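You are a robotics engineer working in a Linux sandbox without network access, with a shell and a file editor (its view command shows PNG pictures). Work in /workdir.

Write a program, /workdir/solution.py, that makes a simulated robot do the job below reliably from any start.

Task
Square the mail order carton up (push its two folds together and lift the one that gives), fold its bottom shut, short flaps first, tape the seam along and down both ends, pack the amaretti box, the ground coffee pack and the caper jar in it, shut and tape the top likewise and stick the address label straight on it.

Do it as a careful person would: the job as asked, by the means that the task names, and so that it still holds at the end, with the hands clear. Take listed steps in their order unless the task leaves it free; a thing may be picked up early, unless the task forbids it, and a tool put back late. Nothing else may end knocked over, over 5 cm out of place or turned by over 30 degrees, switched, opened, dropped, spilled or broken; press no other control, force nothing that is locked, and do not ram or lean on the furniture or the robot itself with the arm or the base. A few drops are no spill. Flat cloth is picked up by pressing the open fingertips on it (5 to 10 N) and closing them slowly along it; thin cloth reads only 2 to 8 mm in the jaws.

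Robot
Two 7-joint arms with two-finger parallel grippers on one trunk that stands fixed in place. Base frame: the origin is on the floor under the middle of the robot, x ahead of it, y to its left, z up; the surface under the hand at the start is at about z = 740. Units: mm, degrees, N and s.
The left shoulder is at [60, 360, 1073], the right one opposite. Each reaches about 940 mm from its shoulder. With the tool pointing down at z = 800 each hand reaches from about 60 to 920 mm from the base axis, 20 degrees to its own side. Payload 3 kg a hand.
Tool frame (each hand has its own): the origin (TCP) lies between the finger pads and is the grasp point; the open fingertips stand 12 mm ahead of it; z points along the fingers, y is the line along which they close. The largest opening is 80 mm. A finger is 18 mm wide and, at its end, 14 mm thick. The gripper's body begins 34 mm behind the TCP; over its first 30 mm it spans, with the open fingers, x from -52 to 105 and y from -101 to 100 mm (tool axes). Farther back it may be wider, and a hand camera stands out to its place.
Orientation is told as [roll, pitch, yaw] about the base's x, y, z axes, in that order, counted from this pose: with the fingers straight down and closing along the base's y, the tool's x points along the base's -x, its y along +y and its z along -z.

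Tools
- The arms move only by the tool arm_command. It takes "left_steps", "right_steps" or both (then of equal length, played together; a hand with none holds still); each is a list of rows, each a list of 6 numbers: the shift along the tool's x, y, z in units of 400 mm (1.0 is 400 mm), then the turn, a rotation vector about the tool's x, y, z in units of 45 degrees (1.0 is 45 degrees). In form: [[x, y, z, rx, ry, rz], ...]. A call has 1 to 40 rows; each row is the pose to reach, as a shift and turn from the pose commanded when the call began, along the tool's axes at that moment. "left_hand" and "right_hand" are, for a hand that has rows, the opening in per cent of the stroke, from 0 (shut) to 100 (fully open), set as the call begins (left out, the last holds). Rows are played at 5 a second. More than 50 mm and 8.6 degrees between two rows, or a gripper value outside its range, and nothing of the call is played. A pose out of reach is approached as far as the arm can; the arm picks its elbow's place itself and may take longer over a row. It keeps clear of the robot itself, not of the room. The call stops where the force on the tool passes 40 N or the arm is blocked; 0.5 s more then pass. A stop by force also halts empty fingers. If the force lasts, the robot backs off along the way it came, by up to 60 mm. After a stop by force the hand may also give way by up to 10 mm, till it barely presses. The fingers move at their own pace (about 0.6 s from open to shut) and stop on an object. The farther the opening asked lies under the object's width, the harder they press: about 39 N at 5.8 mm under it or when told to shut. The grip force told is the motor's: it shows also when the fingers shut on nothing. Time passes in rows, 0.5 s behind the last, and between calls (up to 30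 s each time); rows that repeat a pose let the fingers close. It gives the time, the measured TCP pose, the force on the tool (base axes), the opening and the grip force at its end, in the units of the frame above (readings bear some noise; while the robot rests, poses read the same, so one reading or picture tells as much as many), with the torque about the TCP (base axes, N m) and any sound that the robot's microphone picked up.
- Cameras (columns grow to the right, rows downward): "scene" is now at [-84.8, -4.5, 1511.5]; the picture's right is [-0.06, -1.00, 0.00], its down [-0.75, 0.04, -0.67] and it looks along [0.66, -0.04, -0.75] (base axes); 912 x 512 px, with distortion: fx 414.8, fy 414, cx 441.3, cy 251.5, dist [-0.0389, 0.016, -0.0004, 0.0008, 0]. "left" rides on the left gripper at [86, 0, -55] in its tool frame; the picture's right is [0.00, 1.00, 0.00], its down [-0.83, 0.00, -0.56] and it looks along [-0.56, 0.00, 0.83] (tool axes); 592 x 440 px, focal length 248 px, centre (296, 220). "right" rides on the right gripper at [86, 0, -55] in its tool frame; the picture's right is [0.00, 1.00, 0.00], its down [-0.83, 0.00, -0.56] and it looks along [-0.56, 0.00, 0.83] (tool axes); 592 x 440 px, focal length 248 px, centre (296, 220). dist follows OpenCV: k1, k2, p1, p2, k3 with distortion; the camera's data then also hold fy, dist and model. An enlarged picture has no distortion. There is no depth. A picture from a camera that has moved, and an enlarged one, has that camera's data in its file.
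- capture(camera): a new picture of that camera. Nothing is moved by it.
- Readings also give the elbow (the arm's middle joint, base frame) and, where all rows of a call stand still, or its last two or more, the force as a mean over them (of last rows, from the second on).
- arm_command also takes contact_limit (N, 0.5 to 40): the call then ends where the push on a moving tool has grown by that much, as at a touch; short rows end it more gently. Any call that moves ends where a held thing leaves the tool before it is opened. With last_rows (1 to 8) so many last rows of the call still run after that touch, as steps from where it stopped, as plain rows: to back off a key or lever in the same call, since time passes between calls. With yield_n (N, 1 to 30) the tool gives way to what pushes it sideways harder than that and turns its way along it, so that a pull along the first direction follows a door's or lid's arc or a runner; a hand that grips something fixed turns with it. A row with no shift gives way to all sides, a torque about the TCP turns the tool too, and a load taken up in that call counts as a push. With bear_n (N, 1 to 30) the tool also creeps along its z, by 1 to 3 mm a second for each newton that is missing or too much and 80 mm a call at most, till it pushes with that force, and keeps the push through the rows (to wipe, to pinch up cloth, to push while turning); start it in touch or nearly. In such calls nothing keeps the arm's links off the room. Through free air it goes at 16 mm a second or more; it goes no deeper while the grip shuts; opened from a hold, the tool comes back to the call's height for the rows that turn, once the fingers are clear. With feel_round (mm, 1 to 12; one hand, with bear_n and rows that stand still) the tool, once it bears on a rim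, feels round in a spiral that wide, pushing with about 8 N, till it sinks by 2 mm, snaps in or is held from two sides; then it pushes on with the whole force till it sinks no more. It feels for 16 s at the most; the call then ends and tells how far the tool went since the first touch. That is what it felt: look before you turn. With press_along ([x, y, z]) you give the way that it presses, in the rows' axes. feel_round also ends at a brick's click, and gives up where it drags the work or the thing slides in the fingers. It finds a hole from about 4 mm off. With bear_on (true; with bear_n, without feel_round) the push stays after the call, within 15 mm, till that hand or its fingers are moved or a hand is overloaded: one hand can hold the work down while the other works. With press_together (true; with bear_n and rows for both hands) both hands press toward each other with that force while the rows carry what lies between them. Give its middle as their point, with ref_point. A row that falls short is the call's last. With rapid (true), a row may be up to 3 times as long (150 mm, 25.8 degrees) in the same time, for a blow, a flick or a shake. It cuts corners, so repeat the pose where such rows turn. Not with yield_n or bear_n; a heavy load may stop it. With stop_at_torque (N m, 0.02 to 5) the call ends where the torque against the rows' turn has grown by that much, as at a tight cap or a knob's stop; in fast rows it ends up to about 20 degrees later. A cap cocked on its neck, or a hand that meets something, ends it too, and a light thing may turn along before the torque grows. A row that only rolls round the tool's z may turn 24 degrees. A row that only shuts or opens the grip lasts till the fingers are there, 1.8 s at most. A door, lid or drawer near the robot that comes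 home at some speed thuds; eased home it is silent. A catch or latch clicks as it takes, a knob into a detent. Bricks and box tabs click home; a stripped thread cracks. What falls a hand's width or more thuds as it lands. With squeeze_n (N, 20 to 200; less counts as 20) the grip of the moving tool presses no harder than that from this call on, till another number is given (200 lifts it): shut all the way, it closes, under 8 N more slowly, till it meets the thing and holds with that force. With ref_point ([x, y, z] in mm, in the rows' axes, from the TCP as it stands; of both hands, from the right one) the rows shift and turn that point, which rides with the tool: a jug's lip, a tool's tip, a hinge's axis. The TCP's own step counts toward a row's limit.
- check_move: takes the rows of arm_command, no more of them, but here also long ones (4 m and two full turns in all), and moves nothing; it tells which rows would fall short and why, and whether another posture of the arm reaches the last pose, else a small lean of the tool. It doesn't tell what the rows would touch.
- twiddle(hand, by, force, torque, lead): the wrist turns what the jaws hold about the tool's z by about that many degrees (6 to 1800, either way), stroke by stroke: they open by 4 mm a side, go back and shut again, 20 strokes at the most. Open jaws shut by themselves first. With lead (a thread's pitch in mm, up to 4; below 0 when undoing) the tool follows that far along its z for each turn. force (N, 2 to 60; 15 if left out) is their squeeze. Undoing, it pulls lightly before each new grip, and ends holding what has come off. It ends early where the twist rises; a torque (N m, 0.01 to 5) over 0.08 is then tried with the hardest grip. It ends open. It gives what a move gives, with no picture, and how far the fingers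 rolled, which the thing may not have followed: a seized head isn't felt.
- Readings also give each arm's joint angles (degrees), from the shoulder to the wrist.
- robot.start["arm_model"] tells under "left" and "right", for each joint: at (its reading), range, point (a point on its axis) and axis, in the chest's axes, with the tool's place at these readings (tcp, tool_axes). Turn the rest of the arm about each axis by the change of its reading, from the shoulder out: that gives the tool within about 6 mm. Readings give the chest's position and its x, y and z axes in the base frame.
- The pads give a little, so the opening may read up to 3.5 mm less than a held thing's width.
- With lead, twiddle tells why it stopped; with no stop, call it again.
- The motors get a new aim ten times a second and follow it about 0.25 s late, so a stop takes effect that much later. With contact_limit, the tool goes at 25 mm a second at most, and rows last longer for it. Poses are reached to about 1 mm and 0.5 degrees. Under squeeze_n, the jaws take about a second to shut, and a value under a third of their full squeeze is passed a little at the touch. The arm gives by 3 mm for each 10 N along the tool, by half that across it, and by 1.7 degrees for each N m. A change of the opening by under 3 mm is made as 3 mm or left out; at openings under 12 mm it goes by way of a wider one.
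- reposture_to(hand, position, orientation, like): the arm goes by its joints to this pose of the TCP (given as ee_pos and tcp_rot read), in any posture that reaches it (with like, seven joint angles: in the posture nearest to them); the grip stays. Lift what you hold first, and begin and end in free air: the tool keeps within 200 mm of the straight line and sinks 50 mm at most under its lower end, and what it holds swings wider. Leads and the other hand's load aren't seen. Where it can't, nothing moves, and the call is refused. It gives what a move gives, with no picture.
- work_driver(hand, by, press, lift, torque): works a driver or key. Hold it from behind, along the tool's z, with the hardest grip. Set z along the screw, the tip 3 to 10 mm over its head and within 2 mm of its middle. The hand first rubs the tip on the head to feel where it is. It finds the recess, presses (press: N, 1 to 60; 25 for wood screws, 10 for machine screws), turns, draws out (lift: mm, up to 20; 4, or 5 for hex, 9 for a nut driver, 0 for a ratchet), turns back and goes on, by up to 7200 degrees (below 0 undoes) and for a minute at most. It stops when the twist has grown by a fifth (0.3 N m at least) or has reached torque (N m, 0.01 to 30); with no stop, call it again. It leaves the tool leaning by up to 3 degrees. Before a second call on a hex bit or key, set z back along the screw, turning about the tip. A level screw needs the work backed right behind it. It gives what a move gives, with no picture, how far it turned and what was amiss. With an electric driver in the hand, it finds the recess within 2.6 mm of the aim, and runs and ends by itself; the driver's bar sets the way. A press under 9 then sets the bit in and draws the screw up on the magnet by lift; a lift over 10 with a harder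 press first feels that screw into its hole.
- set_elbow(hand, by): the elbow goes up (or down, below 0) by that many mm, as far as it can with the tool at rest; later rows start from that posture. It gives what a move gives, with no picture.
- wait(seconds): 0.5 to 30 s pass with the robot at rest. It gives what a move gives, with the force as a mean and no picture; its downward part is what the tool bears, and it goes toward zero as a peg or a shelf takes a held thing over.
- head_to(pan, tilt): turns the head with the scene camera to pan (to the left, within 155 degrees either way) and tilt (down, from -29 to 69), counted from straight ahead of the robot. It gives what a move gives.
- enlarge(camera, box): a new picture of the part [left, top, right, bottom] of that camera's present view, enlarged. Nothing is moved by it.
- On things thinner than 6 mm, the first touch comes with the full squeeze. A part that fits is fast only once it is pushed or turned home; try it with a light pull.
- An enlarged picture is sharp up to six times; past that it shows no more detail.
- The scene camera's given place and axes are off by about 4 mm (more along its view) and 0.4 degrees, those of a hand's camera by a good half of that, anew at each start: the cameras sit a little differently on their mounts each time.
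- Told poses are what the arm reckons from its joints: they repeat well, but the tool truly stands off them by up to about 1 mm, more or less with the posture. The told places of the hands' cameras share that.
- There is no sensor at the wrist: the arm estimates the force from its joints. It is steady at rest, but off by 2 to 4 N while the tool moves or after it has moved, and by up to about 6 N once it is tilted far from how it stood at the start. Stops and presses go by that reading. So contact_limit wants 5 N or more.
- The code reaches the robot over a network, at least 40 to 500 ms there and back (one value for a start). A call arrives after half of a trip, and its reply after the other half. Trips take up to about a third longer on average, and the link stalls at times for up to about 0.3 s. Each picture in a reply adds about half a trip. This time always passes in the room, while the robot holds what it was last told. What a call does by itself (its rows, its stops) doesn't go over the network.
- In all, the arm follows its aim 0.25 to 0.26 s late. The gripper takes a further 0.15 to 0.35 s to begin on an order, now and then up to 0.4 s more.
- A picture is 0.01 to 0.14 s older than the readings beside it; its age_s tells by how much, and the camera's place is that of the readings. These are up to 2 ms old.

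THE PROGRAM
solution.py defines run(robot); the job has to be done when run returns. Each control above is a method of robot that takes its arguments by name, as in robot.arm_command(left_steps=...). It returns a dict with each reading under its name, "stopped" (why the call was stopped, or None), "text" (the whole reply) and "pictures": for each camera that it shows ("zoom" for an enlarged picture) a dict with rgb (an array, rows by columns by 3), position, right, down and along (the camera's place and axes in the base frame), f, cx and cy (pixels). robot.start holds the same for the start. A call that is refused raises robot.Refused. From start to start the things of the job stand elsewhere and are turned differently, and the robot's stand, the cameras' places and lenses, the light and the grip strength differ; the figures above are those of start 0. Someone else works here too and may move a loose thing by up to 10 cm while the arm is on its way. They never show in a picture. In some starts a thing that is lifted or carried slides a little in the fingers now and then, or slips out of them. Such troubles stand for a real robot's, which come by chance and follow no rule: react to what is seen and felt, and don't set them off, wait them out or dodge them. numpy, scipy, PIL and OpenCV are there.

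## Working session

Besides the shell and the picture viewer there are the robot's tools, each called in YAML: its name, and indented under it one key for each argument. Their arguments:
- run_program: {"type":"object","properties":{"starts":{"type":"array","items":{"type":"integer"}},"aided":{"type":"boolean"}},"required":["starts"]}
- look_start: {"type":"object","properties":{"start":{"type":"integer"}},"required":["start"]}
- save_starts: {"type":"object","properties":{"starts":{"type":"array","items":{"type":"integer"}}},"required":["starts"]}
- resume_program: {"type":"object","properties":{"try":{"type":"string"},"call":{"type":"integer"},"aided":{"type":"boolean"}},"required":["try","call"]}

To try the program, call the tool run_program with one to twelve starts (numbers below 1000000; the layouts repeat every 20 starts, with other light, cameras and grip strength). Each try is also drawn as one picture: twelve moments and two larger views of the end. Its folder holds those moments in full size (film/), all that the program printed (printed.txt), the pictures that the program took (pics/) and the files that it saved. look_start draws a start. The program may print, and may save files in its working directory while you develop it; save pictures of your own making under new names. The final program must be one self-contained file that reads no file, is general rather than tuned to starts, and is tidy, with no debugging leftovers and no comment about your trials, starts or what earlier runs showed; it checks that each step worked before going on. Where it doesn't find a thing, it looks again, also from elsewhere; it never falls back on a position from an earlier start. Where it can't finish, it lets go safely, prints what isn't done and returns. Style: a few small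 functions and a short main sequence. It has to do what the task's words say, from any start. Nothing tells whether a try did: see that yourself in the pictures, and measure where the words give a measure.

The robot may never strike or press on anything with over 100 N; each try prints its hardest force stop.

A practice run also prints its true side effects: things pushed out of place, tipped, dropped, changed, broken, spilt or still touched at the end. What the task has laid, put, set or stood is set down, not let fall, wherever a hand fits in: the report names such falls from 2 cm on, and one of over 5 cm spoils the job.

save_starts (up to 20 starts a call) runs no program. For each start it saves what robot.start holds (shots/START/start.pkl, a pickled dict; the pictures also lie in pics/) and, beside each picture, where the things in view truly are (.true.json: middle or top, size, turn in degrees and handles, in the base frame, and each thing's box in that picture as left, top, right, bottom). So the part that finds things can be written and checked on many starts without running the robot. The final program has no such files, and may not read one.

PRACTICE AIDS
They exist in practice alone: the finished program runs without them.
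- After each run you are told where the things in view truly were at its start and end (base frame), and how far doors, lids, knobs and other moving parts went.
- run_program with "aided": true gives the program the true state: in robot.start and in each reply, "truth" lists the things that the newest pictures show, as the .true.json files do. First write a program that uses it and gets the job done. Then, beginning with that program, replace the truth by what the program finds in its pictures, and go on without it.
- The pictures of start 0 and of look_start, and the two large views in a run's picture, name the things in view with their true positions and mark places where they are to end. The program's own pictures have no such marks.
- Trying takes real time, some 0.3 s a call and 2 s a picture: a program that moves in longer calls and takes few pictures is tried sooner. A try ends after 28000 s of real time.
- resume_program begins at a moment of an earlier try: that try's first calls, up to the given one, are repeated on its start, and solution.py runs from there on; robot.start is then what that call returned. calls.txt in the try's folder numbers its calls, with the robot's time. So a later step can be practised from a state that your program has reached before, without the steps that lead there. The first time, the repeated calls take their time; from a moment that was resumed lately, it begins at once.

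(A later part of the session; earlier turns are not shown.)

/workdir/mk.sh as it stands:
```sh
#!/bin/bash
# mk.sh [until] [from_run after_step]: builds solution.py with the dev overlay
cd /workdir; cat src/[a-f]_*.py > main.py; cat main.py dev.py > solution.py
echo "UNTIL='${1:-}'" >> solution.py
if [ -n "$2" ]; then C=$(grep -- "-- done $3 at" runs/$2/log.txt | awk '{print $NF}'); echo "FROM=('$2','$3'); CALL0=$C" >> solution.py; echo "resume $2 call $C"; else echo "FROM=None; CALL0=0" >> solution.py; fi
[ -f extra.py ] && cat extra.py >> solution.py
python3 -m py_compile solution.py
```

```bash
cd /workdir && sed -n 1,300p src/e_steps.py
```

```text
# ---------------------------------------------------------------- the goods

def sight_good(robot, bench, name, hand):
    def finder(picture):
        return find_good(picture, name, within(bench.goods[name], 260))
    bench.goods[name] = search(finder, name, robot, hand, Place(*bench.goods[name].xy, -20 * SIDE[hand]), CARRY + 20)


def pick_good(robot, bench, name, hand, boxed):
    """Takes one of the goods by its top. Gives the grasp and the TCP's height in it."""
    _, width, height = GOODS[name][1]
    sight_good(robot, bench, name, hand)
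    grasp, _ = choose_grasp(bench, name, hand, boxed)
    robot.move(hand, within_reach(hand, grasp, CARRY).pose(0, 0, CARRY), grasp.pose(0, 0, height + 80), grip=width + 16)
    seen = find_good(robot.picture(hand), name, within(bench.goods[name], 20))
    require(seen is not None, f"the {name} has been moved")
    bench.goods[name] = seen
    grasp, _ = choose_grasp(bench, name, hand, boxed)
    over_feeder = gap(bench.feeder_points(), grasp, (-20, 20), (-101, 101)) < 8
    up = max(height + TIP - 16, 46 * over_feeder)
    robot.move(hand, grasp.pose(0, 0, height + 45))
    require(not robot.move(hand, grasp.pose(0, 0, up), step=5, contact_limit=10), f"something is in the way of the {name}")
    require(abs(robot.grip(0, hand, squeeze_n=20) - width) < 18, f"the fingers missed the {name}")
    robot.move(hand, grasp.pose(0, 0, up + 30), step=10)
    return grasp, up


def carry_good(robot, bench, name, hand, *poses, **options):
    """Moves with one of the goods, and keeps track of where it is in case that it slips out."""
    try:
        robot.move(hand, *poses, **options)
    finally:
        bench.goods[name] = Place(*robot.aim[hand][0][:2])


def park_good(robot, bench, name, zones):
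    hand = choose_hand(bench.goods[name])
    grasp, up = pick_good(robot, bench, name, hand, boxed=False)
    place = choose_parking(bench, name, hand, zones)
    there = Place(place.x, place.y, SIDE[hand] * place.yaw).moved(-grasp.local(bench.goods[name].world(0 * Z))[0])
    carry_good(robot, bench, name, hand, grasp.pose(0, 0, up + 88), there.pose(0, 0, up + 88), there.pose(0, 0, up + 15), step=30)
    robot.move(hand, there.pose(0, 0, up), step=4, contact_limit=8)
    bench.goods[name] = Place(place.x, place.y, wrap(place.yaw, 180))
    robot.grip(robot.read(hand, "opening") + 12, hand)
    robot.shift(hand, 70 * Z, step=12)
    robot.rest(hand)


def make_room(robot, bench):
    """Puts aside those goods that the carton would meet, and slides the flat carton to where it can be opened."""
    def in_the_way(name):
        points = good_points(name, bench.goods[name])
        room = choose_grasp(bench, name, LEFT, True)[1], spare_reach(LEFT, bench.goods[name])
        return min(*room, *(gap(points, *zone) for zone in zones)) < 6

    bench.spot = choose_spot(bench)
    unmoved = list(GOODS)
    for _ in range(8):
        bench.carton = sight_flat_carton(robot, bench.carton)
        flat = choose_flat_place(bench)
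        zones = opening_zones(bench.carton, flat) + [(bench.carton, (-188, 188), (-134, 134))]
        zones += [(place, (-190, 190), (-125, 125)) for place in between(flat, Place(*bench.spot.xy, 90), 4)]
        if waiting := list(filter(in_the_way, unmoved)):
            name = max(waiting, key=lambda name: choose_grasp(bench, name, LEFT, False)[1])
            robot.rest(RIGHT)
            attempt(park_good, robot, bench, name, zones)
            unmoved.remove(name)
        elif distance(bench.carton.xy, flat.xy) > 10 or abs(bench.carton.yaw - flat.yaw) > 5:
            slide_flat_carton(robot, bench.carton, flat)
            bench.carton = flat
        else:
            return
    raise Trouble("the flat carton won't slide")


# ---------------------------------------------------------------- setting the carton up

def slide_flat_carton(robot, start, end):
    """Presses on the carton and moves it in small loops, in which it follows the fingers' turn."""
    robot.move(RIGHT, start.pose(-20, 0, 150), start.pose(-20, 0, 40), grip=78)
    robot.move(RIGHT, start.pose(-20, 0, 10), step=3, contact_limit=6)
    up = robot.aim[RIGHT][0][2] - TABLE
    loops = [place.pose(-20 + 8 * sin(45 * k), 8 - 8 * cos(45 * k), up) for k, place in enumerate(between(start, end, 33))]
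    robot.move(RIGHT, *loops[:1] * 5, *loops, step=20, bear_n=10)
    robot.shift(RIGHT, 80 * Z, step=20)


def open_carton(robot, bench):
    """Pushes the two folds together and lifts the right one, till the creases keep the carton ajar."""
    catch = 6.3  # the height at which the right fingertips' edge gets between the two layers

    def at_fold(hand, out, angle, up=0):
        if hand == LEFT:
            lean = np.interp(angle, (35, 50), (10, 24))
            return from_side(frame, hand, 0, out, 0.7 + 9 * sin(lean) + up, lean)
        return from_side(frame, hand, 0, out - 152 * (cos(2) - cos(angle)), catch + 152 * (sin(angle) - sin(2)) + up, 10)

    for _ in range(6):
        bench.carton = sight_flat_carton(robot, bench.carton)
        frame = bench.carton.moved(yaw=-90)
        robot.both(at_fold, (204, 2, 300), (204, 2, 75), grip=60)
        robot.both(at_fold, (204, 2, 18), step=12)
        robot.both(at_fold, (204, 2), (190, 2), (190, 9), (184, 9), step=2.5)
        robot.both(at_fold, (184, 12), (186, 16), (190, 25), (192, 35), step=6)
        push = (robot.force(LEFT) - robot.read(RIGHT, "ft_force")) @ frame.axes[:, 1] / 2
        if 3 < push < 17:
            break
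        robot.both(at_fold, (190, 20), (190, 4), (204, 4), step=6)
        robot.both(at_fold, (215, 4, 300))
        robot.rest(LEFT)
        catch += 0.9 if push > 9 else -0.9
    else:
        raise Trouble("the carton's fold does not give")
    robot.both(at_fold, *[(192, angle) for angle in range(38, 83, 4)], step=11)
    robot.shift(RIGHT, frame.axes @ (0, -12, 12), step=4)
    robot.shift(RIGHT, frame.axes @ (0, -80, 30), step=8)
    robot.shift(LEFT, frame.axes @ (0, 20, 100), step=20)
    robot.rest(LEFT)
    bench.carton = bench.carton.moved(11)
    shear, = sight_shape(robot, bench, lying_shape, [30], 360)
    require(shear > 18, "the carton fell flat again")


def stand_carton_up(robot, bench):
    """Lifts the carton by its upper bottom flap and stands it at the spot, bottom up."""
    shear, = sight_shape(robot, bench, lying_shape, [30], 360)
    lying, standing = bench.carton, Place(*bench.spot.xy, 90)
    up = 2 * WIDTH * sin(shear) + 6
    robot.rest(RIGHT)

    def pinch(place, across, up, lean):
        return place.pose(-5, across, up, yaw=180, roll=-lean)

    robot.move(LEFT, pinch(lying, 140, 260, 25), pinch(lying, 171, up + 54, 55), grip=48)
    robot.move(LEFT, pinch(lying, 159, up + 9, 55), pinch(lying, 117, up, 55), step=12)
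    require(robot.grip(0, LEFT, squeeze_n=200) > 1, "the fingers missed the flap")
    back = -WIDTH * sin(shear)
    over = within_reach(LEFT, lying, 268)
    robot.move(LEFT, pinch(lying, 111, up + 74, 45), pinch(over, 0, 268, 0), pinch(standing, back, 268, 0), step=12)
    robot.move(LEFT, pinch(standing, back, 249, 0), step=4)
    robot.grip(30, LEFT)
    robot.shift(LEFT, 60 * Z, step=15)
    robot.rest(LEFT)
    bench.carton = standing
    sight_carton(robot, bench, 28)


def square_carton(robot, bench):
    """Shears the carton past square by its short flaps and back, so that it stays square."""
    start, _, _ = sight_carton(robot, bench, 28)
    first = bench.carton
    inset = 15 * cos(start)  # towards the blunt corners, where a finger has room

    def pinch(hand, shear, up, aside=0):
        place = Place(first.x, first.y, first.yaw - (shear - start) / 7)
        flap = place.moved(SIDE[hand] * (LENGTH - 1), 0, shear + 180)
        return flap.pose(SIDE[hand] * inset, SIDE[hand] * aside, up)

    robot.both(pinch, (start, 320, 3), grip=24)
    robot.both(pinch, (start, 285, 3), step=20)
    require(not robot.both(pinch, (start, 243, 3), step=5, contact_limit=8), "a finger met the edge of a flap")
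    robot.both(pinch, (start, 243), grip=0)
    require(robot.grip(0, LEFT, RIGHT, squeeze_n=200) > 1, "the fingers missed a short flap")
    robot.both(pinch, *[(shear, 255) for shear in (*np.linspace(start, 140, 20), *np.linspace(135, 90, 9))], step=10)
    robot.both(pinch, (90, 245), step=4)
    robot.grip(30, LEFT, RIGHT)
    robot.both(pinch, (90, 320), step=20)
    robot.rest(LEFT)
    bench.carton = first.moved(yaw=(start - 90) / 7)
    require(sight_carton(robot, bench)[0] > 76, "the carton did not stay square")


def turn_carton_to_spot(robot, bench):
    """Takes the carton by its near long flap and sets it on the spot, its seam pointing at the robot."""
    shear, _, _ = sight_carton(robot, bench)
    robot.rest(RIGHT)
    there = bench.spot.moved(WIDTH * (cos(80) - cos(shear)), 0, 4)  # lifted, it springs back a little, and folding the short flaps turns it

    def pinch(place, up):
        return place.pose(WIDTH * cos(shear), WIDTH * sin(shear), up, yaw=180)

    robot.move(LEFT, pinch(bench.carton, 320), grip=30)
    robot.move(LEFT, pinch(bench.carton, 245), step=10)
    require(robot.grip(0, LEFT) > 1, "the fingers missed the long flap")
    robot.move(LEFT, pinch(bench.carton, 263), pinch(there, 263), step=8)
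    robot.move(LEFT, pinch(there, 247), step=4)
    robot.grip(30, LEFT)
    robot.shift(LEFT, 60 * Z, step=15)
    robot.rest(LEFT)
    bench.carton = bench.spot
    sight_carton(robot, bench, 80)
    require(distance(bench.carton.xy, bench.spot.xy) < 15 and abs(bench.carton.yaw - there.yaw) < 6, "the carton is off its spot")


# ---------------------------------------------------------------- flaps

def stroke_short_flaps(robot, box, rim, deep):
    """Each hand's inner finger strokes one short flap in; deep: far enough for it to stay below level."""
    left_end = 1 if spare_reach(LEFT, box, 189) > -45 else -1

    def stroke(hand, end, up, out=3):
        return from_side(box, hand, left_end * SIDE[hand] * (end + 54), out, rim - 4 + up, 18)

    robot.both(stroke, (135, 130, 120), (135, 110), grip=80)
    robot.both(stroke, (130, 42), step=20)
    inside = [(68, -3), (72, -28), (80, -37), (92, -37)] if deep else [(64, -12)]
    robot.both(stroke, (90, 46), (70, 31), (62, 10), *inside, step=6)
    robot.both(stroke, *[(70, -33), (66, -18)] * deep, (64, 30), step=8)
    robot.both(stroke, (90, 110), (90, 130, 150), step=25)


def on_long_flap(box, hand, rim, fold):
    """The pose that holds that side's long flap folded in so far, pushing from outside."""
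    radius, clear = np.clip(56 - fold / 4, 45, 56), 2 + 9 * abs(cos(40 + fold))
    out, up = WIDTH - radius * sin(fold) + clear * cos(fold), radius * cos(fold) + clear * sin(fold)
    return from_side(box, hand, 0, out, rim + up, 40)


def release_long_flaps(robot, bench):
    box, rim = bench.carton, bench.rim
    robot.both(lambda hand, fold: on_long_flap(box, hand, rim, fold), *[(fold,) for fold in range(80, 19, -10)], step=12)
    robot.both(lambda hand: from_side(box, hand, 0, 130, rim + 120, 40), (), step=20)
    robot.rest(LEFT)
    require(sight_carton(robot, bench, short=90, long=40)[2] > 25, "the long flaps sprang back")


def fold_short_bottom_flaps(robot, bench):
    sight_carton(robot, bench, 80)
    stroke_short_flaps(robot, bench.carton, bench.rim, deep=True)
    robot.rest(LEFT)
    shear, short, _ = sight_carton(robot, bench, short=95)
    require(short > 75 and abs(shear - 90) < 7, "the short flaps did not stay down")


def fold_long_bottom_flaps(robot, bench):
    sight_carton(robot, bench, short=95)
    box, rim = bench.carton, bench.rim
    robot.both(lambda hand: from_side(box, hand, 0, 140, rim + 130, 40), (), grip=80)
    robot.both(lambda hand: from_side(box, hand, 0, 100, rim + 58, 40), (), step=25)
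    robot.both(lambda hand, fold: on_long_flap(box, hand, rim, fold), *[(fold,) for fold in range(0, 93, 4)], step=6)
    release_long_flaps(robot, bench)


def splay_top(robot, bench):
    """Creases the long top flaps outward, so that a hand can reach into the carton."""
    sight_carton(robot, bench)
    box = bench.carton

    def inside(hand, out, up):
        return from_side(box, hand, 0, out, WALL + up, 25)

    def arc(angle):
        clear = 2 + 9 * abs(cos(angle - 25))
        return WIDTH + 58 * sin(angle) - clear * cos(angle), 58 * cos(angle) + clear * sin(angle)

    robot.both(inside, (170, 150), grip=40)
    robot.both(inside, (130, 130), (52, 100), step=25)
    robot.both(inside, (52, 58), *map(arc, range(0, 106, 5)), step=7)
    robot.both(inside, *map(arc, range(100, 39, -10)), (120, 130), step=15)
    robot.rest(LEFT)
    require(sight_carton(robot, bench, long=-52)[2] < -35, "the long flaps sprang back")


def fold_top(robot, bench):
    """The left hand's body keeps the short flaps down till the first long flap covers them."""
    sight_carton(robot, bench, long=-52)
    box = bench.carton
    stroke_short_flaps(robot, box, WALL, deep=False)

    def push(hand, *folds):
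        robot.move(hand, *[on_long_flap(box, hand, WALL, fold) for fold in folds], step=6)

    def get_under(hand):
        robot.move(hand, from_side(box, hand, 0, 190, 220, 40), from_side(box, hand, 0, 175, 130, 40), step=20, grip=80)

    robot.move(LEFT, box.pose(0, 35, 220, yaw=-90), grip=0)
    robot.move(LEFT, box.pose(0, 35, 130, yaw=-90), step=15)
    robot.move(LEFT, box.pose(0, 35, 74, yaw=-90), step=4)
    get_under(RIGHT)
    push(RIGHT, *range(-70, 41, 5))
    robot.move(LEFT, box.pose(0, 45, 100, yaw=-90), box.pose(0, 55, 220, yaw=-90), step=10)
    push(RIGHT, *range(45, 96, 5))
    get_under(LEFT)
    push(LEFT, *range(-70, 96, 5))
    release_long_flaps(robot, bench)


# ---------------------------------------------------------------- tape

GUN_GRIP = (-40, -16, 29)  # where the handle is held, in the lying gun's coordinates
ROLLER = np.array([181, 34, 0])  # from the roller's axis to there: along the handle, and towards the roll


def propped(pose):
    """The pose pitched so that the handle's end lies against the hand, and the gun can't swing in the fingers."""
    return pose[0], pose[1] @ turn(Y, -18)
```

```bash
cd /workdir && sed -n 301,600p src/e_steps.py; cat src/f_main.py dev.py lg.sh ed.py
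```

```text
def take_gun(robot, bench):
    def finder(picture):
        return find_gun(picture, within(bench.gun, 300))
    bench.gun = search(finder, "tape gun", robot, RIGHT, bench.gun.moved(-40), 280)
    grasp = propped(bench.gun.pose(*GUN_GRIP))
    robot.move(RIGHT, offset(grasp, 60 * Z), grip=52)
    require(not robot.move(RIGHT, grasp, step=5, contact_limit=12), "something is in the way of the tape gun")
    require(abs(robot.grip(0, RIGHT, squeeze_n=200) - 22) < 4, "the fingers missed the tape gun's handle")
    require(robot.picture(RIGHT).shows("red", bench.gun.world(patch((-130, -90), (-20, -12)) + 37 * Z)).mean() > 0.9,
            "the tape gun has been moved")


def return_gun(robot, bench):
    grasp = propped(bench.gun.pose(*GUN_GRIP))
    robot.move(RIGHT, offset(grasp, 250 * Z), offset(grasp, 30 * Z))
    robot.move(RIGHT, grasp, step=4, contact_limit=10)
    robot.grip(52, RIGHT)
    robot.shift(RIGHT, 60 * Z, step=15)
    robot.rest(RIGHT)


def hold_long_flaps(robot, bench):
    """The left hand straddles the seam and wipes both long flaps down; the right one looks from the side."""
    box, rim = bench.carton, bench.rim
    robot.move(LEFT, box.pose(-70, 0, rim + 130), box.pose(-70, 0, rim + 85), grip=80)
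    robot.move(LEFT, box.pose(-70, 0, rim + 56), step=6)
    for fold in range(50, 91, 10):
        out, up = WIDTH - 60 * sin(fold) + 2 * cos(fold), 60 * cos(fold) + 2 * sin(fold) + TIP - 3 * (fold == 90)
        robot.move(LEFT, box.pose(-70, 0, rim + up), step=4, grip=2 * out)
    robot.move(RIGHT, box.pose(30, -170, rim + 190, yaw=90))
    picture = robot.picture(RIGHT)
    seen, _, match = picture.fit(picture.carton_mask(bench.upright), lambda: carton_shape(90, 90, 90, bench.upright), box)
    require(match > 0.75 and distance(seen.xy, box.xy) < 10, "the long flaps did not go down")


def run_tape(robot, box, rim):
    """Rolls tape up the far end, along the seam and down the near end, and cuts it."""
    felt = np.zeros(2)  # how much farther the carton and how much longer the gun turn out to be

    def gun(along, up, tilt, across=0):
        roller = box.pose(along + felt[0], across, rim + 2 + up, yaw=-90, roll=90, pitch=-tilt)
        return propped(offset(roller, tool=ROLLER + felt[1] * X))

    def roll(*waypoints, step=5):
        robot.move(RIGHT, *[gun(*point) for point in waypoints], step=step)

    def feel(which, start, point, reading, axis, enough):
        """Creeps up to the carton from so far off, till the reading has grown by enough."""
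        loads = []
        for felt[which] in felt[which] + start - np.sign(start) * np.arange(0, abs(start) + 10, 1.5):
            roll(point)
            loads.append(robot.read(RIGHT, reading) @ axis)
            if loads[-1] - min(loads) > enough:
                return
        raise Trouble("the roller does not meet the carton")

    robot.shift(RIGHT, 60 * Z, step=10)
    robot.shift(RIGHT, 200 * Z, step=25)
    roll((100, 90, 30, -250), (150, 10, 10, -150), (150, -20, 0, -60), (145, -45, 0), step=30)
    feel(0, 11, (118, -45, 0), "ft_torque", -box.axes[:, 1], 0.7)
    roll((118, 0, 0), (118, 7, 3), (114, 14, 6), (103, 20, 10), step=4)
    feel(1, 9, (103, 10, 10), "ft_force", Z, 6.5)
    roll((70, 10, 10))
    robot.shift(LEFT, 30 * Z, step=5)
    robot.shift(LEFT, box.axes @ (0, 170, 60), step=25, grip=80)
    roll((-80, 10, 12))
    robot.move(LEFT, from_side(box, LEFT, 30, 82, rim + 53, 40))
    robot.move(LEFT, from_side(box, LEFT, 30, 52, rim + 18, 40), step=10)
    robot.move(LEFT, from_side(box, LEFT, 30, 52, rim + 1, 40), step=2)
    roll((-116, 10, 11), (-124, 14, 11), (-133, 11, 11), (-133, -6, 15), (-133, -14, 35), step=4)
    feel(0, -13, (-120, -14, 35), "ft_torque", box.axes[:, 1], 0.27)
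    roll((-118, -16, 40), (-117.5, -23, 45), (-117.5, -38, 45), (-117, -50, 42), step=4)
    roll((-117.5, -50, 36), (-120, -50, 30), (-122.5, -50, 24), step=4)
    robot.shift(RIGHT, box.axes @ (-20, 0, 0), step=4)
    robot.shift(RIGHT, (-10, -70, 20), step=10)
    robot.shift(LEFT, (0, 20, 30), step=8)
    robot.shift(RIGHT, (0, -150, 60))
    robot.rest(LEFT)


def is_taped(robot, bench):
    """Looks at the strip from beyond each end."""
    sight_carton(robot, bench, short=90, long=90)
    box, rim = bench.carton, bench.rim
    seam, ends = box.world(block(range(-100, 101, 5), (-8, 8), [rim + 4])), []
    covered = robot.picture(RIGHT).shows("tape", seam)
    for end, yaw in ((-1, 0), (1, 180)):
        robot.move(RIGHT, box.pose(end * 110, 0, rim + 150, yaw))
        picture = robot.picture(RIGHT)
        covered |= picture.shows("tape", seam)
        ends.append(picture.shows("tape", box.world(block([end * 115], (-8, 8), rim - np.arange(12, 32, 2)))))
    return min(part.mean() for part in (covered, *ends)) > 0.8


def tape_seam(robot, bench):
    sight_carton(robot, bench, short=90, long=40)
    robot.rest(RIGHT)
    hold_long_flaps(robot, bench)
    take_gun(robot, bench)
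    try:
        run_tape(robot, bench.carton, bench.rim)
    except Trouble:
        robot.shift(RIGHT, (0, -150, 120), step=20)
        raise
    finally:
        return_gun(robot, bench)
    require(is_taped(robot, bench), "the tape does not cover the seam and both ends")


def tape_bottom(robot, bench):
    tape_seam(robot, bench)


def tape_top(robot, bench):
    tape_seam(robot, bench)


# ---------------------------------------------------------------- turning over and packing

def quarter_turn(robot, box, grasp, heights, axes):
    """Squeezes the carton between the hands at grasp (along, up, from its middle) and tips it away from the robot."""
    def squeeze(hand, angle, clear, lift):
        tipped = box.axes @ turn(Y, angle)
        middle = box.world((0, 0, heights[0] * cos(angle) + heights[1] * sin(angle) + lift))
        return middle + tipped @ (grasp[0], SIDE[hand] * (91.8 + clear), grasp[1]), tipped @ axes[hand]

    robot.both(squeeze, (0, 40, 30), grip=40)
    robot.both(squeeze, (0, 8, 0), step=20)
    robot.both(squeeze, (0, -4, 0), (0, -4, 12), step=3)
    robot.both(squeeze, *[(angle, -4, 12) for angle in range(5, 91, 5)], step=20)
    require((robot.read(LEFT, "ft_force") - robot.read(RIGHT, "ft_force"))[1] > 10, "the carton slipped from between the hands")
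    robot.both(squeeze, (90, -4, 1), (90, 10, 1), step=3)
    robot.both(squeeze, (90, 40, 30), step=25)


def turn_over(robot, bench):
    sight_carton(robot, bench, short=90, long=90)
    box, origin = bench.carton, Place(0, 0)
    robot.both(lambda hand: from_side(box, hand, -68, 170, 290, 40), ())
    quarter_turn(robot, box, (-68, 75), (94.7, 114), {hand: from_side(origin, hand, 0, 0, 0, 82)[1] for hand in SIDE})
    axes = {hand: turn(Y, -90) @ from_side(origin, hand, 0, 0, 0, 78)[1] @ turn(Z, 180) for hand in SIDE}
    quarter_turn(robot, box, (-15.5, 68), (114, 94.7), axes)
    robot.both(lambda hand: (box.world((30, SIDE[hand] * 170, 230)), robot.aim[hand][1]), ())
    robot.both(lambda hand: box.pose(0, SIDE[hand] * 230, 300), ())
    robot.rest(LEFT)
    bench.upright = True


PACKING = {  # where each goes (along, across, the hand's yaw), the TCP's height there, and where it is lowered
    "amaretti box": ((-57, 15, -180), 77, -40),
    "ground coffee pack": ((60, 15, 0), 77, 52),
    "caper jar": ((3, -41, -90), 69, 3),
}


def is_packed(robot, bench, name):
    """Looks into the carton for one of the goods that was last held over it."""
    box, (colour, size) = bench.carton, GOODS[name]
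    along, across, _ = box.local(bench.goods[name].world(0 * Z))
    if abs(along) > LENGTH or abs(across) > WIDTH:
        return False
    robot.move(LEFT, box.pose(along, across, CARRY, PACKING[name][0][2]))
    floor = box.world(block(range(-100, 101, 4), range(-64, 65, 4), [size[2] + 7]))
    return robot.picture(LEFT).shows(colour, floor).sum() * 4 ** 2 > 0.2 * size[0] * size[1]


def pack_good(robot, bench, name):
    (along, across, yaw), low, entry = PACKING[name]
    sight_carton(robot, bench, long=-52)
    robot.rest(RIGHT)
    box = bench.carton
    if not is_packed(robot, bench, name):
        grasp, _ = pick_good(robot, bench, name, LEFT, boxed=True)
        carry_good(robot, bench, name, LEFT, within_reach(LEFT, grasp, CARRY).pose(0, 0, CARRY),
                   *[box.pose(entry, across + out, up, yaw) for out, up in ((150, CARRY), (0, CARRY), (0, 185))])
        carry_good(robot, bench, name, LEFT, box.pose(entry, across, 110, yaw), box.pose(along, across, 95, yaw),
                   box.pose(along, across, low, yaw), step=6)
        robot.grip(robot.read(LEFT, "opening") + 9, LEFT, bear_n=12)
        robot.shift(LEFT, 60 * Z, step=12)
        require(is_packed(robot, bench, name), f"the {name} is not in the carton")
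    robot.rest(LEFT)
    del bench.goods[name]


def pack_goods(robot, bench):
    for name in list(bench.goods):
        attempt(pack_good, robot, bench, name)


# ---------------------------------------------------------------- the label

def clear_the_feeder(robot, bench):
    """Pushes the carton to the right as far as the hand needs to get at the label."""
    sight_carton(robot, bench, short=90, long=90)
    box = bench.carton
    for shift in range(0, 200, 10):
        points = box.moved(0, -shift).world(patch((-114, 114), (-78, 78)))
        if min(gap(points, bench.label, (-235, -57), (-50, 50)), gap(points, bench.label, (-150, -57), (-115, 0))) > 10:
            break
    if shift:
        robot.rest(RIGHT)
        robot.move(LEFT, from_side(box, LEFT, 0, 110, 200, 25), grip=80)
        robot.move(LEFT, from_side(box, LEFT, 0, 100, 90, 25), step=20)
        robot.move(LEFT, from_side(box, LEFT, 0, 87 - shift, 90, 25), from_side(box, LEFT, 0, 105 - shift, 95, 25), step=8)
        robot.rest(LEFT)
        bench.carton = box.moved(0, -shift)
        sight_carton(robot, bench, short=90, long=90)


def peel_label(robot, bench):
    def finder(picture):
        return find_label(picture, within(bench.label, 200))
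    bench.label = search(finder, "label", robot, RIGHT, bench.label.moved(-40), 270)

    def pinch(along, up):
        return bench.label.pose(along, 0, up, yaw=90, pitch=-55)

    robot.move(RIGHT, bench.carton.pose(-60, -60, 320, yaw=90), pinch(-125, 260), pinch(-115, 150), grip=30)
    robot.move(RIGHT, pinch(-85, 95), step=15)
    robot.move(RIGHT, pinch(-55, 77), step=4)
    robot.move(RIGHT, pinch(-52, 85), step=3, grip=16)
    robot.move(RIGHT, pinch(-47, 93), step=3)
    robot.grip(0, RIGHT, squeeze_n=20)
    robot.move(RIGHT, pinch(-65, 100), pinch(-85, 125), pinch(-85, 160), step=5)
    robot.move(RIGHT, pinch(-85, 250), step=15)


def lay_label(robot, box):
    """Lays the label lengthwise on the right half of the top, from its far end, and presses it on."""
    top = WALL + 2

    def held(along, up):
        return box.pose(along, -36, top + up, yaw=90, pitch=-30)

    def press(along):
        robot.move(LEFT, from_side(box, LEFT, along, -31, top + 25, 35), step=20)
        robot.move(LEFT, from_side(box, LEFT, along, -31, top + 2, 35), step=3)

    robot.move(RIGHT, held(10, 140), step=25)
    robot.move(RIGHT, held(10, 103), held(2, 92), held(-12, 77), held(-26, 58), held(-35, 42), held(-40, 30), step=4)
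    robot.move(LEFT, from_side(box, LEFT, 45, 180, 260, 35), from_side(box, LEFT, 45, 60, 190, 35), grip=0)
    press(40)
    robot.grip(16, RIGHT)
    robot.move(RIGHT, held(-56, 30), step=3)
    with suppress(OutOfReach):
        robot.move(RIGHT, held(-85, 55), step=8)
        robot.move(RIGHT, box.pose(-85, -90, 270, yaw=90), step=25)
    robot.rest(RIGHT)
    for along in (0, -40):
        robot.shift(LEFT, 25 * Z, step=8)
        press(along)
    robot.shift(LEFT, 25 * Z, step=8)
    robot.rest(LEFT)


def label_on_carton(robot, box):
    robot.move(RIGHT, box.pose(0, -36, 330))
    return find_label(robot.picture(RIGHT), within(box, 90), WALL + 4)


def stick_label(robot, bench):
    if label_on_carton(robot, bench.carton) is None:
        clear_the_feeder(robot, bench)
        peel_label(robot, bench)
        lay_label(robot, bench.carton)
    label = label_on_carton(robot, bench.carton)
    robot.rest(RIGHT)
    require(label is not None and abs(wrap(label.yaw - bench.carton.yaw, 180)) < 8, "the label is not straight on the carton")


# ---------------------------------------------------------------- the job

STEPS = (make_room, open_carton, stand_carton_up, square_carton, turn_carton_to_spot, fold_short_bottom_flaps,
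         fold_long_bottom_flaps, tape_bottom, turn_over, splay_top, pack_goods, fold_top, tape_top, stick_label)


def attempt(step, robot, *arguments):
    """Does a step; after a trouble, the hands let go and it begins again with a new look."""
    for tries_left in (2, 1, 0):
        try:
            return step(robot, *arguments)
        except Trouble as trouble:
            print(f"{step.__name__}: {trouble}")
            robot.let_go()
            require(tries_left, trouble)


def run(controls):
    robot, to_do = Robot(controls), list(STEPS)
    try:
        bench = attempt(survey, robot)
        while to_do:
            attempt(to_do[0], robot, bench)
            to_do.pop(0)
    except Trouble:
        print("Not done:", ", ".join(step.__name__.replace("_", " ") for step in to_do))


# ================================================================ development overlay
import json as _json, pickle as _pickle, time as _time, traceback as _tb
np.set_printoptions(precision=1, suppress=True, linewidth=200)
_log = open('log.txt', 'w')
def _p(*a): print(*a, file=_log, flush=True)
class _Spy:
    def __init__(s, c):
        s.c = c; s.start = c.start; s.n = 0; s.T = {}; s.pics = {}; s.Refused = c.Refused; s.note(c.start); s.n = CALL0; s.last = c.start
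    def note(s, r):
        s.n += 1
        if r.get('pictures'):
            s.now = {t['name'].replace('mail order carton ', ''): t for t in r.get('truth') or []}
            s.T.update(s.now); s.pics[s.n] = s.now
        return r
    def __getattr__(s, name):
        def call(**kw):
            r = s.note(getattr(s.c, name)(**kw))
            if name in ('arm_command', 'wait', 'reposture_to'):
                s.last = r
                hs = [h for h in SIDE if h + '_steps' in kw or h == kw.get('hand')] or list(SIDE)
                fr = [f for f in _tb.extract_stack()[:-1] if f.name not in ('call', 'play', 'move', 'shift', 'both', 'grip', 'force', 'roll', 'carry_good', 'push', '_play', 'press')][-1]
                _p('[%d] %s:%d t=%.0f' % (s.n, fr.name + '-REPOSTURE' * (name == 'reposture_to'), fr.lineno, r['clock']), ' | '.join('%s p%s r%s F%s T%s o%.1f g%d e%d' % (h[0], np.array(r[h + '_ee_pos']), np.array(r[h + '_tcp_rot']).round().astype(int), np.array(r[h + '_ft_force']), (100 * np.array(r[h + '_ft_torque'])).round().astype(int), r[h + '_opening'], r[h + '_finger_force'], r[h + '_elbow'][2]) for h in hs), np.round(r[hs[0] + '_joint angles']).astype(int) if fr.name == 'rest' else '', r['text'].split('clock:')[0].strip()[:200])
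            elif name in ('capture', 'enlarge'):
                _p('[%d] picture %s' % (s.n, kw['camera']), s.carton(s.now), s.gun(s.now))
                d = dict(list(r['pictures'].values())[-1] if name == 'enlarge' else r['pictures'][kw['camera']]); f = 'p%03d_%s' % (s.n, kw['camera'])
                cv2.imwrite(f + '.png', d.pop('rgb')[:, :, 2::-1]); _json.dump(d, open(f + '.json', 'w'), default=lambda v: np.asarray(v).tolist())
            return r
        return call
    def gun(s, T):
        t = T.get('red tape gun')
        return 'gun%s y%d t%d h%s' % (t['centre'], t['yaw'], t['tilt'], t['handles'][0]) if t and t['centre'][2] > 775 else ''
    def carton(s, T):
        o = ['%s=%d' % (''.join(w[0] for w in n.split()), t['now']) for n, t in sorted(T.items()) if 'now' in t]
        if 'left wall' in T and 'right wall' in T:
            a, b = (np.array(T[k]['centre']) for k in ('left wall', 'right wall')); d = a - b
            o.append('C%s yaw %.1f' % ((a + b) / 2, wrap(np.degrees(np.arctan2(d[1], d[0])), 180, 45)))
        elif 'inside' in T: o.append('I%s %s' % (T['inside']['top'], T['inside']['yaw']))
        return ' '.join(o)
_fit = Picture.fit
_search = search
def search(finder, what, robot, hand, near, up):
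    found = _search(finder, what, robot, hand, near, up)
    t = robot.controls.now.get({'label': 'address label', 'tape gun': 'red tape gun', 'flat carton': 'mail order carton'}.get(what, what))
    p = found[0] if isinstance(found, tuple) else found
    e = ''
    if t:
        q = Place(*t['centre'][:2], t['yaw']).moved(75 * (what == 'flat carton')); e = 'err %.1f %.1f %.1f' % (p.x - q.x, p.y - q.y, wrap(p.yaw - q.yaw, 90))
    _p('   saw %s (%.1f %.1f %.1f)' % (what, p.x, p.y, p.yaw), found[1] if isinstance(found, tuple) else '', e, 'match %.2f' % Picture.last_match)
    return found
def _fit2(s, *a, **k):
    r = _fit(s, *a, **k); Picture.last_match = r[2]; Picture.last = r[0]; return r
Picture.fit = _fit2
def run(controls):
    spy = _Spy(controls); robot = Robot(spy); t0 = _time.time(); names = [s.__name__ for s in STEPS]; name = 'survey'
    try:
        if FROM:
            d = _pickle.load(open('/workdir/runs/%s/after_%s.pkl' % (FROM[0], FROM[1]), 'rb'))
            P = lambda v: Place(*v) if isinstance(v, tuple) else {k: P(x) for k, x in v.items()} if isinstance(v, dict) else v
            robot.camera_error = d.pop('camera_error', robot.camera_error)
            bench = Bench(**{k: P(v) for k, v in d.items()})
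        else: bench = attempt(survey, robot); _p('camera error', robot.camera_error[RIGHT], 'front', bench.front, 'spot', choose_spot(bench))
        for step in STEPS[names.index(FROM[1]) + 1 if FROM else 0:]:
            name = step.__name__; _p('==', name)
            DO(step, robot, bench)
            U = lambda v: (v.x, v.y, v.yaw) if isinstance(v, Place) else {k: U(x) for k, x in v.items()} if isinstance(v, dict) else v
            _pickle.dump({'camera_error': robot.camera_error, **{k: U(v) for k, v in vars(bench).items()}}, open('after_%s.pkl' % name, 'wb'))
            _p('-- done', name, 'at call', spy.n)
            if name == UNTIL: break
        print('reached', name, 'call', spy.n)
    except Exception as e:
        _p(_tb.format_exc()); print('FAILED in', name, 'call', spy.n, repr(e)[:200])
        try: robot.picture('scene')
        except Exception: pass
    _json.dump(spy.pics, open('truth.json', 'w'))
    print('clock', spy.last['clock'], 'real %.0f s' % (_time.time() - t0))
def DO(step, robot, bench): attempt(step, robot, bench) if RETRY else step(robot, bench)
RETRY = True
_let_go = Robot.let_go
def _lg(s):
    _p('!! TROUBLE', _tb.format_exc().strip().split('\n')[-1][:200]); s.picture('scene'); _let_go(s)
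Robot.let_go = _lg
_share = Picture.shows
def _sh(s, c, p):
    v = _share(s, c, p); _p('   shows %s %.2f (%d)' % (c, v.mean(), v.sum())); return v
Picture.shows = _sh
_hold = hold_long_flaps
def hold_long_flaps(robot, bench):
    try: _hold(robot, bench)
    finally: _p('   held at (%.1f %.1f %.1f) match %.2f' % (Picture.last.x, Picture.last.y, Picture.last.yaw, Picture.last_match))
#!/bin/bash
# lg.sh run [from_step] [to_step]: compact log
sed -n "/^== ${2:-}/,/^-- done ${3:-zzz}/p" /workdir/runs/$1*/log.txt | grep -v " rest:\| search:" | sed 's/  */ /g; s/\[ /[/g; s/ \]/]/g; s/\. / /g; s/\.\]/]/g; s/ t=[0-9]*//; s/the commanded pose.*//' | cut -c1-230
V, M, P, E, F, G = ['/workdir/src/%s.py' % n for n in ('b_vision', 'c_motion', 'd_plan', 'e_steps', 'f_main', 'a_geometry')]
def sub(f, a, b, n=1):
    s = open(f).read(); assert s.count(a) == n, (s.count(a), a); open(f, 'w').write(s.replace(a, b))
def cut(f, a, b, new):
    s = open(f).read(); i = s.index(a); j = s.index(b, i + 1) if b else len(s); open(f, 'w').write(s[:i] + new + s[j:])
```

```bash
cd /workdir && rm -f extra.py && ./mk.sh && cp -r src src_062
```

```text
(no output)
```

run_program:
  starts: [0,1,2,3]
  aided: true

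```text
start 0: the program ran to its end; ended at 776 s after 358 calls; force stops 0; side effects: none; picture: runs/062_start0/film.png
truly, at the start (base frame, mm): amaretti box middle [455.0, 7.0, 765.0], turned 80.0 degrees; mail order carton inside top [608.0, -127.0, 818.0], turned -147.0 degrees; ground coffee pack middle [563.0, 95.0, 762.0], turned -106.0 degrees; caper jar middle [456.0, 168.0, 770.0], turned 99.0 degrees; address label middle [725.0, 44.0, 815.0], turned -100.0 degrees; label feeder middle [751.0, 40.0, 777.0], turned -100.0 degrees; mail order carton back top flap middle [561.0, -329.0, 751.0], turned to 0.0 degrees (shut 90.0, open 0.0); mail order carton back wall middle [510.0, -251.0, 751.0], turned to 178.0 degrees (shut 90.0, open 0.0); mail order carton left bottom flap middle [615.0, -74.0, 748.0], turned to 0.0 degrees (shut 90.0, open 0.0); mail order carton front top flap middle [687.0, -247.0, 742.0], turned to 0.0 degrees (shut 90.0, open 0.0); mail order carton right wall middle [480.0, -271.0, 744.0], turned to 2.0 degrees (shut 90.0, open 0.0); mail order carton left top flap middle [714.0, -224.0, 748.0], turned to 0.0 degrees (shut 90.0, open 0.0); mail order carton left wall middle [664.0, -149.0, 748.0], turned to 2.0 degrees (shut 90.0, open 0.0); mail order carton front bottom flap middle [583.0, -90.0, 742.0], turned to 0.0 degrees (shut 90.0, open 0.0); mail order carton back bottom flap middle [458.0, -173.0, 751.0], turned to 0.0 degrees (shut 90.0, open 0.0); red tape gun middle [632.0, -575.0, 769.0], turned 22.0 degrees
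truly, at the end (base frame, mm): mail order carton middle [538.0, -91.0, 871.0], turned -164.0 degrees; amaretti box middle [578.0, 249.0, 765.0], turned -180.0 degrees; mail order carton inside top [560.0, -165.0, 921.0], turned -164.0 degrees; ground coffee pack middle [727.0, 219.0, 762.0], turned 0.0 degrees; caper jar middle [456.0, 168.0, 770.0], turned 99.0 degrees; address label middle [725.0, 44.0, 815.0], turned -100.0 degrees; red tape gun middle [630.0, -568.0, 769.0], turned 22.0 degrees; mail order carton back bottom flap middle [564.0, -204.0, 927.0], turned to 90.2 degrees (shut 90.0, open 0.0); mail order carton back wall middle [575.0, -240.0, 871.0], turned to 92.5 degrees (shut 90.0, open 0.0); mail order carton right bottom flap middle [486.0, -188.0, 923.0], turned to 90.2 degrees (shut 90.0, open 0.0); mail order carton right wall middle [449.0, -197.0, 871.0], turned to 87.5 degrees (shut 90.0, open 0.0)
truly, parts that move: mail order carton back top flap turns from 90 (shut) to 0 (open) degrees: 0 at the start, -0.9 to 3.3 on the way, 1.1 at the end; mail order carton back wall turns from 90 (shut) to 0 (open) degrees: 178 at the start, 45 to 178 on the way, 92.5 at the end; mail order carton left bottom flap turns from 90 (shut) to 0 (open) degrees: 0 at the start, 0 to 172 on the way, 90.7 at the end; mail order carton front top flap turns from 90 (shut) to 0 (open) degrees: 0 at the start, 0 to 3.2 on the way, 1.7 at the end; mail order carton right wall turns from 90 (shut) to 0 (open) degrees: 2 at the start, 2 to 135 on the way, 87.5 at the end; mail order carton left top flap turns from 90 (shut) to 0 (open) degrees: 0 at the start, -1.7 to 0 on the way, -1.2 at the end; mail order carton left wall turns from 90 (shut) to 0 (open) degrees: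 2 at the start, 2 to 135 on the way, 87.5 at the end; mail order carton front bottom flap turns from 90 (shut) to 0 (open) degrees: 0 at the start, -2.2 to 90.5 on the way, 90.3 at the end
tape_bottom: the tape does not cover the seam and both ends
tape_bottom: the tape does not cover the seam and both ends
tape_bottom: the tape does not cover the seam and both ends
FAILED in tape_bottom call 357 Trouble(Trouble('the tape does not cover the seam and both ends'))
clock 776.3 real 1115 s

start 1: the program ran to its end; ended at 257 s after 108 calls; force stops 3, the hardest at 47 N; side effects: none; picture: runs/062_start1/film.png
truly, at the start (base frame, mm): mail order carton middle [522.0, -364.0, 742.0], turned -67.0 degrees; amaretti box middle [505.0, 84.0, 765.0], turned -91.0 degrees; mail order carton inside top [476.0, -384.0, 818.0], turned -67.0 degrees; ground coffee pack middle [533.0, -123.0, 762.0], turned -57.0 degrees; caper jar middle [715.0, -117.0, 770.0], turned 78.0 degrees; address label middle [597.0, 54.0, 815.0], turned -104.0 degrees; label feeder middle [622.0, 48.0, 777.0], turned -104.0 degrees; mail order carton left bottom flap middle [425.0, -367.0, 748.0], turned to 0.0 degrees (shut 90.0, open 0.0); mail order carton front bottom flap middle [435.0, -401.0, 742.0], turned to 0.0 degrees (shut 90.0, open 0.0); mail order carton left wall middle [508.0, -332.0, 748.0], turned to 2.0 degrees (shut 90.0, open 0.0); mail order carton back bottom flap middle [494.0, -539.0, 751.0], turned to 0.0 degrees (shut 90.0, open 0.0); mail order carton back wall middle [580.0, -502.0, 751.0], turned to 178.0 degrees (shut 90.0, open 0.0); mail order carton left top flap middle [591.0, -297.0, 748.0], turned to 0.0 degrees (shut 90.0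, open 0.0); mail order carton front top flap middle [608.0, -327.0, 742.0], turned to 0.0 degrees (shut 90.0, open 0.0); mail order carton back top flap middle [667.0, -465.0, 751.0], turned to 0.0 degrees (shut 90.0, open 0.0)
truly, at the end (base frame, mm): mail order carton middle [573.0, -227.0, 742.0], turned -116.0 degrees; amaretti box middle [432.0, 71.0, 765.0], turned 1.0 degrees; mail order carton inside top [528.0, -205.0, 818.0], turned -116.0 degrees; ground coffee pack middle [642.0, 220.0, 762.0], turned -1.0 degrees; caper jar middle [405.0, 221.0, 770.0], turned 27.0 degrees; address label middle [597.0, 54.0, 815.0], turned -104.0 degrees; red tape gun middle [566.0, -731.0, 769.0], turned 34.0 degrees; mail order carton right wall middle [490.0, -393.0, 744.0], turned to 2.0 degrees (shut 90.0, open 0.0); mail order carton right top flap middle [571.0, -433.0, 744.0], turned to -0.0 degrees (shut 90.0, open 0.0); mail order carton back wall middle [506.0, -362.0, 751.0], turned to 178.0 degrees (shut 90.0, open 0.0); water globe middle [540.0, 660.0, 788.0], turned -90.0 degrees; mail order carton back top flap middle [590.0, -403.0, 751.0], turned to 0.0 degrees (shut 90.0, open 0.0); mail order carton right bottom flap middle [410.0, -353.0, 744.0], turned to -0.0 degrees (shut 90.0, open 0.0); mail order carton back bottom flap middle [422.0, -320.0, 751.0], turned to 0.0 degrees (shut 90.0, open 0.0)
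truly, parts that move: mail order carton left bottom flap turns from 90 (shut) to 0 (open) degrees: 0 at the start, 0 to 0 on the way, 0 at the end; mail order carton front bottom flap turns from 90 (shut) to 0 (open) degrees: 0 at the start, 0 to 0 on the way, 0 at the end; mail order carton left wall turns from 90 (shut) to 0 (open) degrees: 2 at the start, 2 to 2 on the way, 2 at the end; mail order carton back bottom flap turns from 90 (shut) to 0 (open) degrees: 0 at the start, 0 to 0 on the way, 0 at the end; mail order carton back wall turns from 90 (shut) to 0 (open) degrees: 178 at the start, 178 to 178 on the way, 178 at the end; mail order carton left top flap turns from 90 (shut) to 0 (open) degrees: 0 at the start, 0 to 0 on the way, 0 at the end; mail order carton front top flap turns from 90 (shut) to 0 (open) degrees: 0 at the start, 0 to 0 on the way, 0 at the end; mail order carton back top flap turns from 90 (shut) to 0 (open) degrees: 0 at the start, 0 to 0 on the way, 0 at the end
open_carton: the arm was stopped: stopped in row 12 (left hand): the force on the tool passed its limit at 47 N (the readings are from after the stop); the commanded pose is now the measured one
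open_carton: the arm was stopped: stopped in row 5 (left hand): the force on the tool passed its limit at 40 N (the readings are from after the stop); the commanded pose is now the measured one
open_carton: the arm was stopped: stopped in row 13 (left hand): the force on the tool passed its limit at 42 N (the readings are from after the stop); the commanded pose is now the measured one
FAILED in open_carton call 107 Trouble(Trouble('the arm was stopped: stopped in row 13 (left hand): the force on the tool passed its limit at 42 N (the readings are from after the stop); the commanded pose is now the measured one')
clock 256.6 real 262 s

start 2: the program ran to its end; ended at 1168 s after 506 calls; force stops 0; side effects: amaretti box was let fall 3 cm into its place; ground coffee pack was let fall 3 cm into its place; picture: runs/062_start2/film.png
truly, at the start (base frame, mm): mail order carton middle [697.0, -173.0, 742.0], turned -109.0 degrees; amaretti box middle [608.0, 103.0, 765.0], turned 94.0 degrees; mail order carton inside top [650.0, -157.0, 818.0], turned -109.0 degrees; ground coffee pack middle [705.0, 99.0, 762.0], turned -86.0 degrees; caper jar middle [637.0, 291.0, 770.0], turned 78.0 degrees; address label middle [803.0, 166.0, 815.0], turned -92.0 degrees; mail order carton back bottom flap middle [560.0, -286.0, 751.0], turned to 0.0 degrees (shut 90.0, open 0.0); mail order carton front bottom flap middle [608.0, -143.0, 742.0], turned to 0.0 degrees (shut 90.0, open 0.0); mail order carton back wall middle [649.0, -315.0, 751.0], turned to 178.0 degrees (shut 90.0, open 0.0); mail order carton left bottom flap middle [623.0, -111.0, 748.0], turned to 0.0 degrees (shut 90.0, open 0.0); mail order carton left wall middle [708.0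, -140.0, 748.0], turned to 2.0 degrees (shut 90.0, open 0.0); mail order carton right bottom flap middle [553.0, -320.0, 744.0], turned to -0.0 degrees (shut 90.0, open 0.0); mail order carton back top flap middle [738.0, -345.0, 751.0], turned to 0.0 degrees (shut 90.0, open 0.0); mail order carton left top flap middle [793.0, -168.0, 748.0], turned to 0.0 degrees (shut 90.0, open 0.0); mail order carton front top flap middle [786.0, -203.0, 742.0], turned to 0.0 degrees (shut 90.0, open 0.0); label feeder middle [829.0, 165.0, 777.0], turned -92.0 degrees
truly, at the end (base frame, mm): mail order carton middle [617.0, -30.0, 797.0], turned 4.0 degrees; amaretti box middle [572.0, -96.0, 772.0], turned 3.0 degrees; mail order carton inside top [622.0, -106.0, 748.0], turned 4.0 degrees; ground coffee pack middle [680.0, -86.0, 770.0], turned 4.0 degrees; caper jar middle [634.0, -153.0, 773.0], turned 32.0 degrees; address label middle [803.0, 166.0, 815.0], turned -92.0 degrees
truly, parts that move: mail order carton back bottom flap turns from 90 (shut) to 0 (open) degrees: 0 at the start, -14.5 to 90.3 on the way, 90 at the end; mail order carton front bottom flap turns from 90 (shut) to 0 (open) degrees: 0 at the start, -2.1 to 90.3 on the way, 90 at the end; mail order carton back wall turns from 90 (shut) to 0 (open) degrees: 178 at the start, 45 to 178 on the way, 92.6 at the end; mail order carton left bottom flap turns from 90 (shut) to 0 (open) degrees: 0 at the start, 0 to 172 on the way, 89.7 at the end; mail order carton left wall turns from 90 (shut) to 0 (open) degrees: 2 at the start, 2 to 135 on the way, 87.4 at the end; mail order carton right bottom flap turns from 90 (shut) to 0 (open) degrees: -0 at the start, -0.1 to 169.1 on the way, 89.7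 at the end; mail order carton back top flap turns from 90 (shut) to 0 (open) degrees: 0 at the start, -104 to 90.3 on the way, 90 at the end; mail order carton left top flap turns from 90 (shut) to 0 (open) degrees: 0 at the start, -1.5 to 107.8 on the way, 89.8 at the end
square_carton: a finger met the edge of a flap
tape_bottom: the tape gun has been moved
pack_good: the fingers missed the amaretti box
tape_top: the tape does not cover the seam and both ends
tape_top: the arm was stopped: stopped in row 12 (right hand): the held thing left the tool; the commanded pose is now the measured one
tape_top: the tape gun is not to be seen
FAILED in tape_top call 505 Trouble(Trouble('the tape gun is not to be seen'))
clock 1167.9 real 1600 s

start 3: the program ran to its end; ended at 704 s after 305 calls; force stops 0; side effects: none; picture: runs/062_start3/film.png
truly, at the start (base frame, mm): mail order carton middle [531.0, -133.0, 742.0], turned -67.0 degrees; amaretti box middle [442.0, 70.0, 765.0], turned -83.0 degrees; mail order carton inside top [485.0, -152.0, 818.0], turned -67.0 degrees; ground coffee pack middle [538.0, 68.0, 762.0], turned -64.0 degrees; caper jar middle [614.0, 214.0, 770.0], turned -123.0 degrees; address label middle [682.0, 86.0, 815.0], turned -79.0 degrees; label feeder middle [708.0, 90.0, 777.0], turned -79.0 degrees; mail order carton back wall middle [589.0, -271.0, 751.0], turned to 178.0 degrees (shut 90.0, open 0.0); mail order carton back bottom flap middle [502.0, -307.0, 751.0], turned to 0.0 degrees (shut 90.0, open 0.0); mail order carton back top flap middle [675.0, -235.0, 751.0], turned to 0.0 degrees (shut 90.0, open 0.0); mail order carton front bottom flap middle [445.0, -169.0, 742.0], turned to 0.0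 degrees (shut 90.0, open 0.0); mail order carton left wall middle [518.0, -100.0, 748.0], turned to 2.0 degrees (shut 90.0, open 0.0); mail order carton left bottom flap middle [435.0, -135.0, 748.0], turned to 0.0 degrees (shut 90.0, open 0.0); mail order carton left top flap middle [601.0, -66.0, 748.0], turned to 0.0 degrees (shut 90.0, open 0.0); mail order carton front top flap middle [618.0, -97.0, 742.0], turned to 0.0 degrees (shut 90.0, open 0.0)
truly, at the end (base frame, mm): mail order carton middle [528.0, -88.0, 871.0], turned -158.0 degrees; amaretti box middle [728.0, 311.0, 765.0], turned 0.0 degrees; mail order carton inside top [556.0, -159.0, 921.0], turned -158.0 degrees; ground coffee pack middle [458.0, 250.0, 762.0], turned 0.0 degrees; caper jar middle [614.0, 214.0, 770.0], turned -123.0 degrees; address label middle [682.0, 86.0, 815.0], turned -79.0 degrees; mail order carton right bottom flap middle [485.0, -189.0, 923.0], turned to 90.0 degrees (shut 90.0, open 0.0); mail order carton back bottom flap middle [564.0, -198.0, 927.0], turned to 90.3 degrees (shut 90.0, open 0.0); mail order carton back wall middle [578.0, -233.0, 871.0], turned to 92.6 degrees (shut 90.0, open 0.0); mail order carton right wall middle [449.0, -202.0, 871.0], turned to 87.4 degrees (shut 90.0, open 0.0)
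truly, parts that move: mail order carton back wall turns from 90 (shut) to 0 (open) degrees: 178 at the start, 45 to 178 on the way, 92.6 at the end; mail order carton back bottom flap turns from 90 (shut) to 0 (open) degrees: 0 at the start, -12.4 to 90.4 on the way, 90.3 at the end; mail order carton back top flap turns from 90 (shut) to 0 (open) degrees: 0 at the start, -0.5 to 1.5 on the way, 1.4 at the end; mail order carton front bottom flap turns from 90 (shut) to 0 (open) degrees: 0 at the start, -2.2 to 90.4 on the way, 90.3 at the end; mail order carton left wall turns from 90 (shut) to 0 (open) degrees: 2 at the start, 2 to 135 on the way, 87.4 at the end; mail order carton left bottom flap turns from 90 (shut) to 0 (open) degrees: 0 at the start, -0.1 to 169.9 on the way, 90 at the end; mail order carton left top flap turns from 90 (shut) to 0 (open) degrees: 0 at the start, -1.5 to 0 on the way, -1.3 at the end; mail order carton front top flap turns from 90 (shut) to 0 (open) degrees: 0 at the start, 0 to 2 on the way, 1.3 at the end
tape_bottom: the tape does not cover the seam and both ends
tape_bottom: the tape does not cover the seam and both ends
tape_bottom: the tape gun has been moved
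FAILED in tape_bottom call 304 Trouble(Trouble('the tape gun has been moved'))
clock 703.1 real 972 s
```

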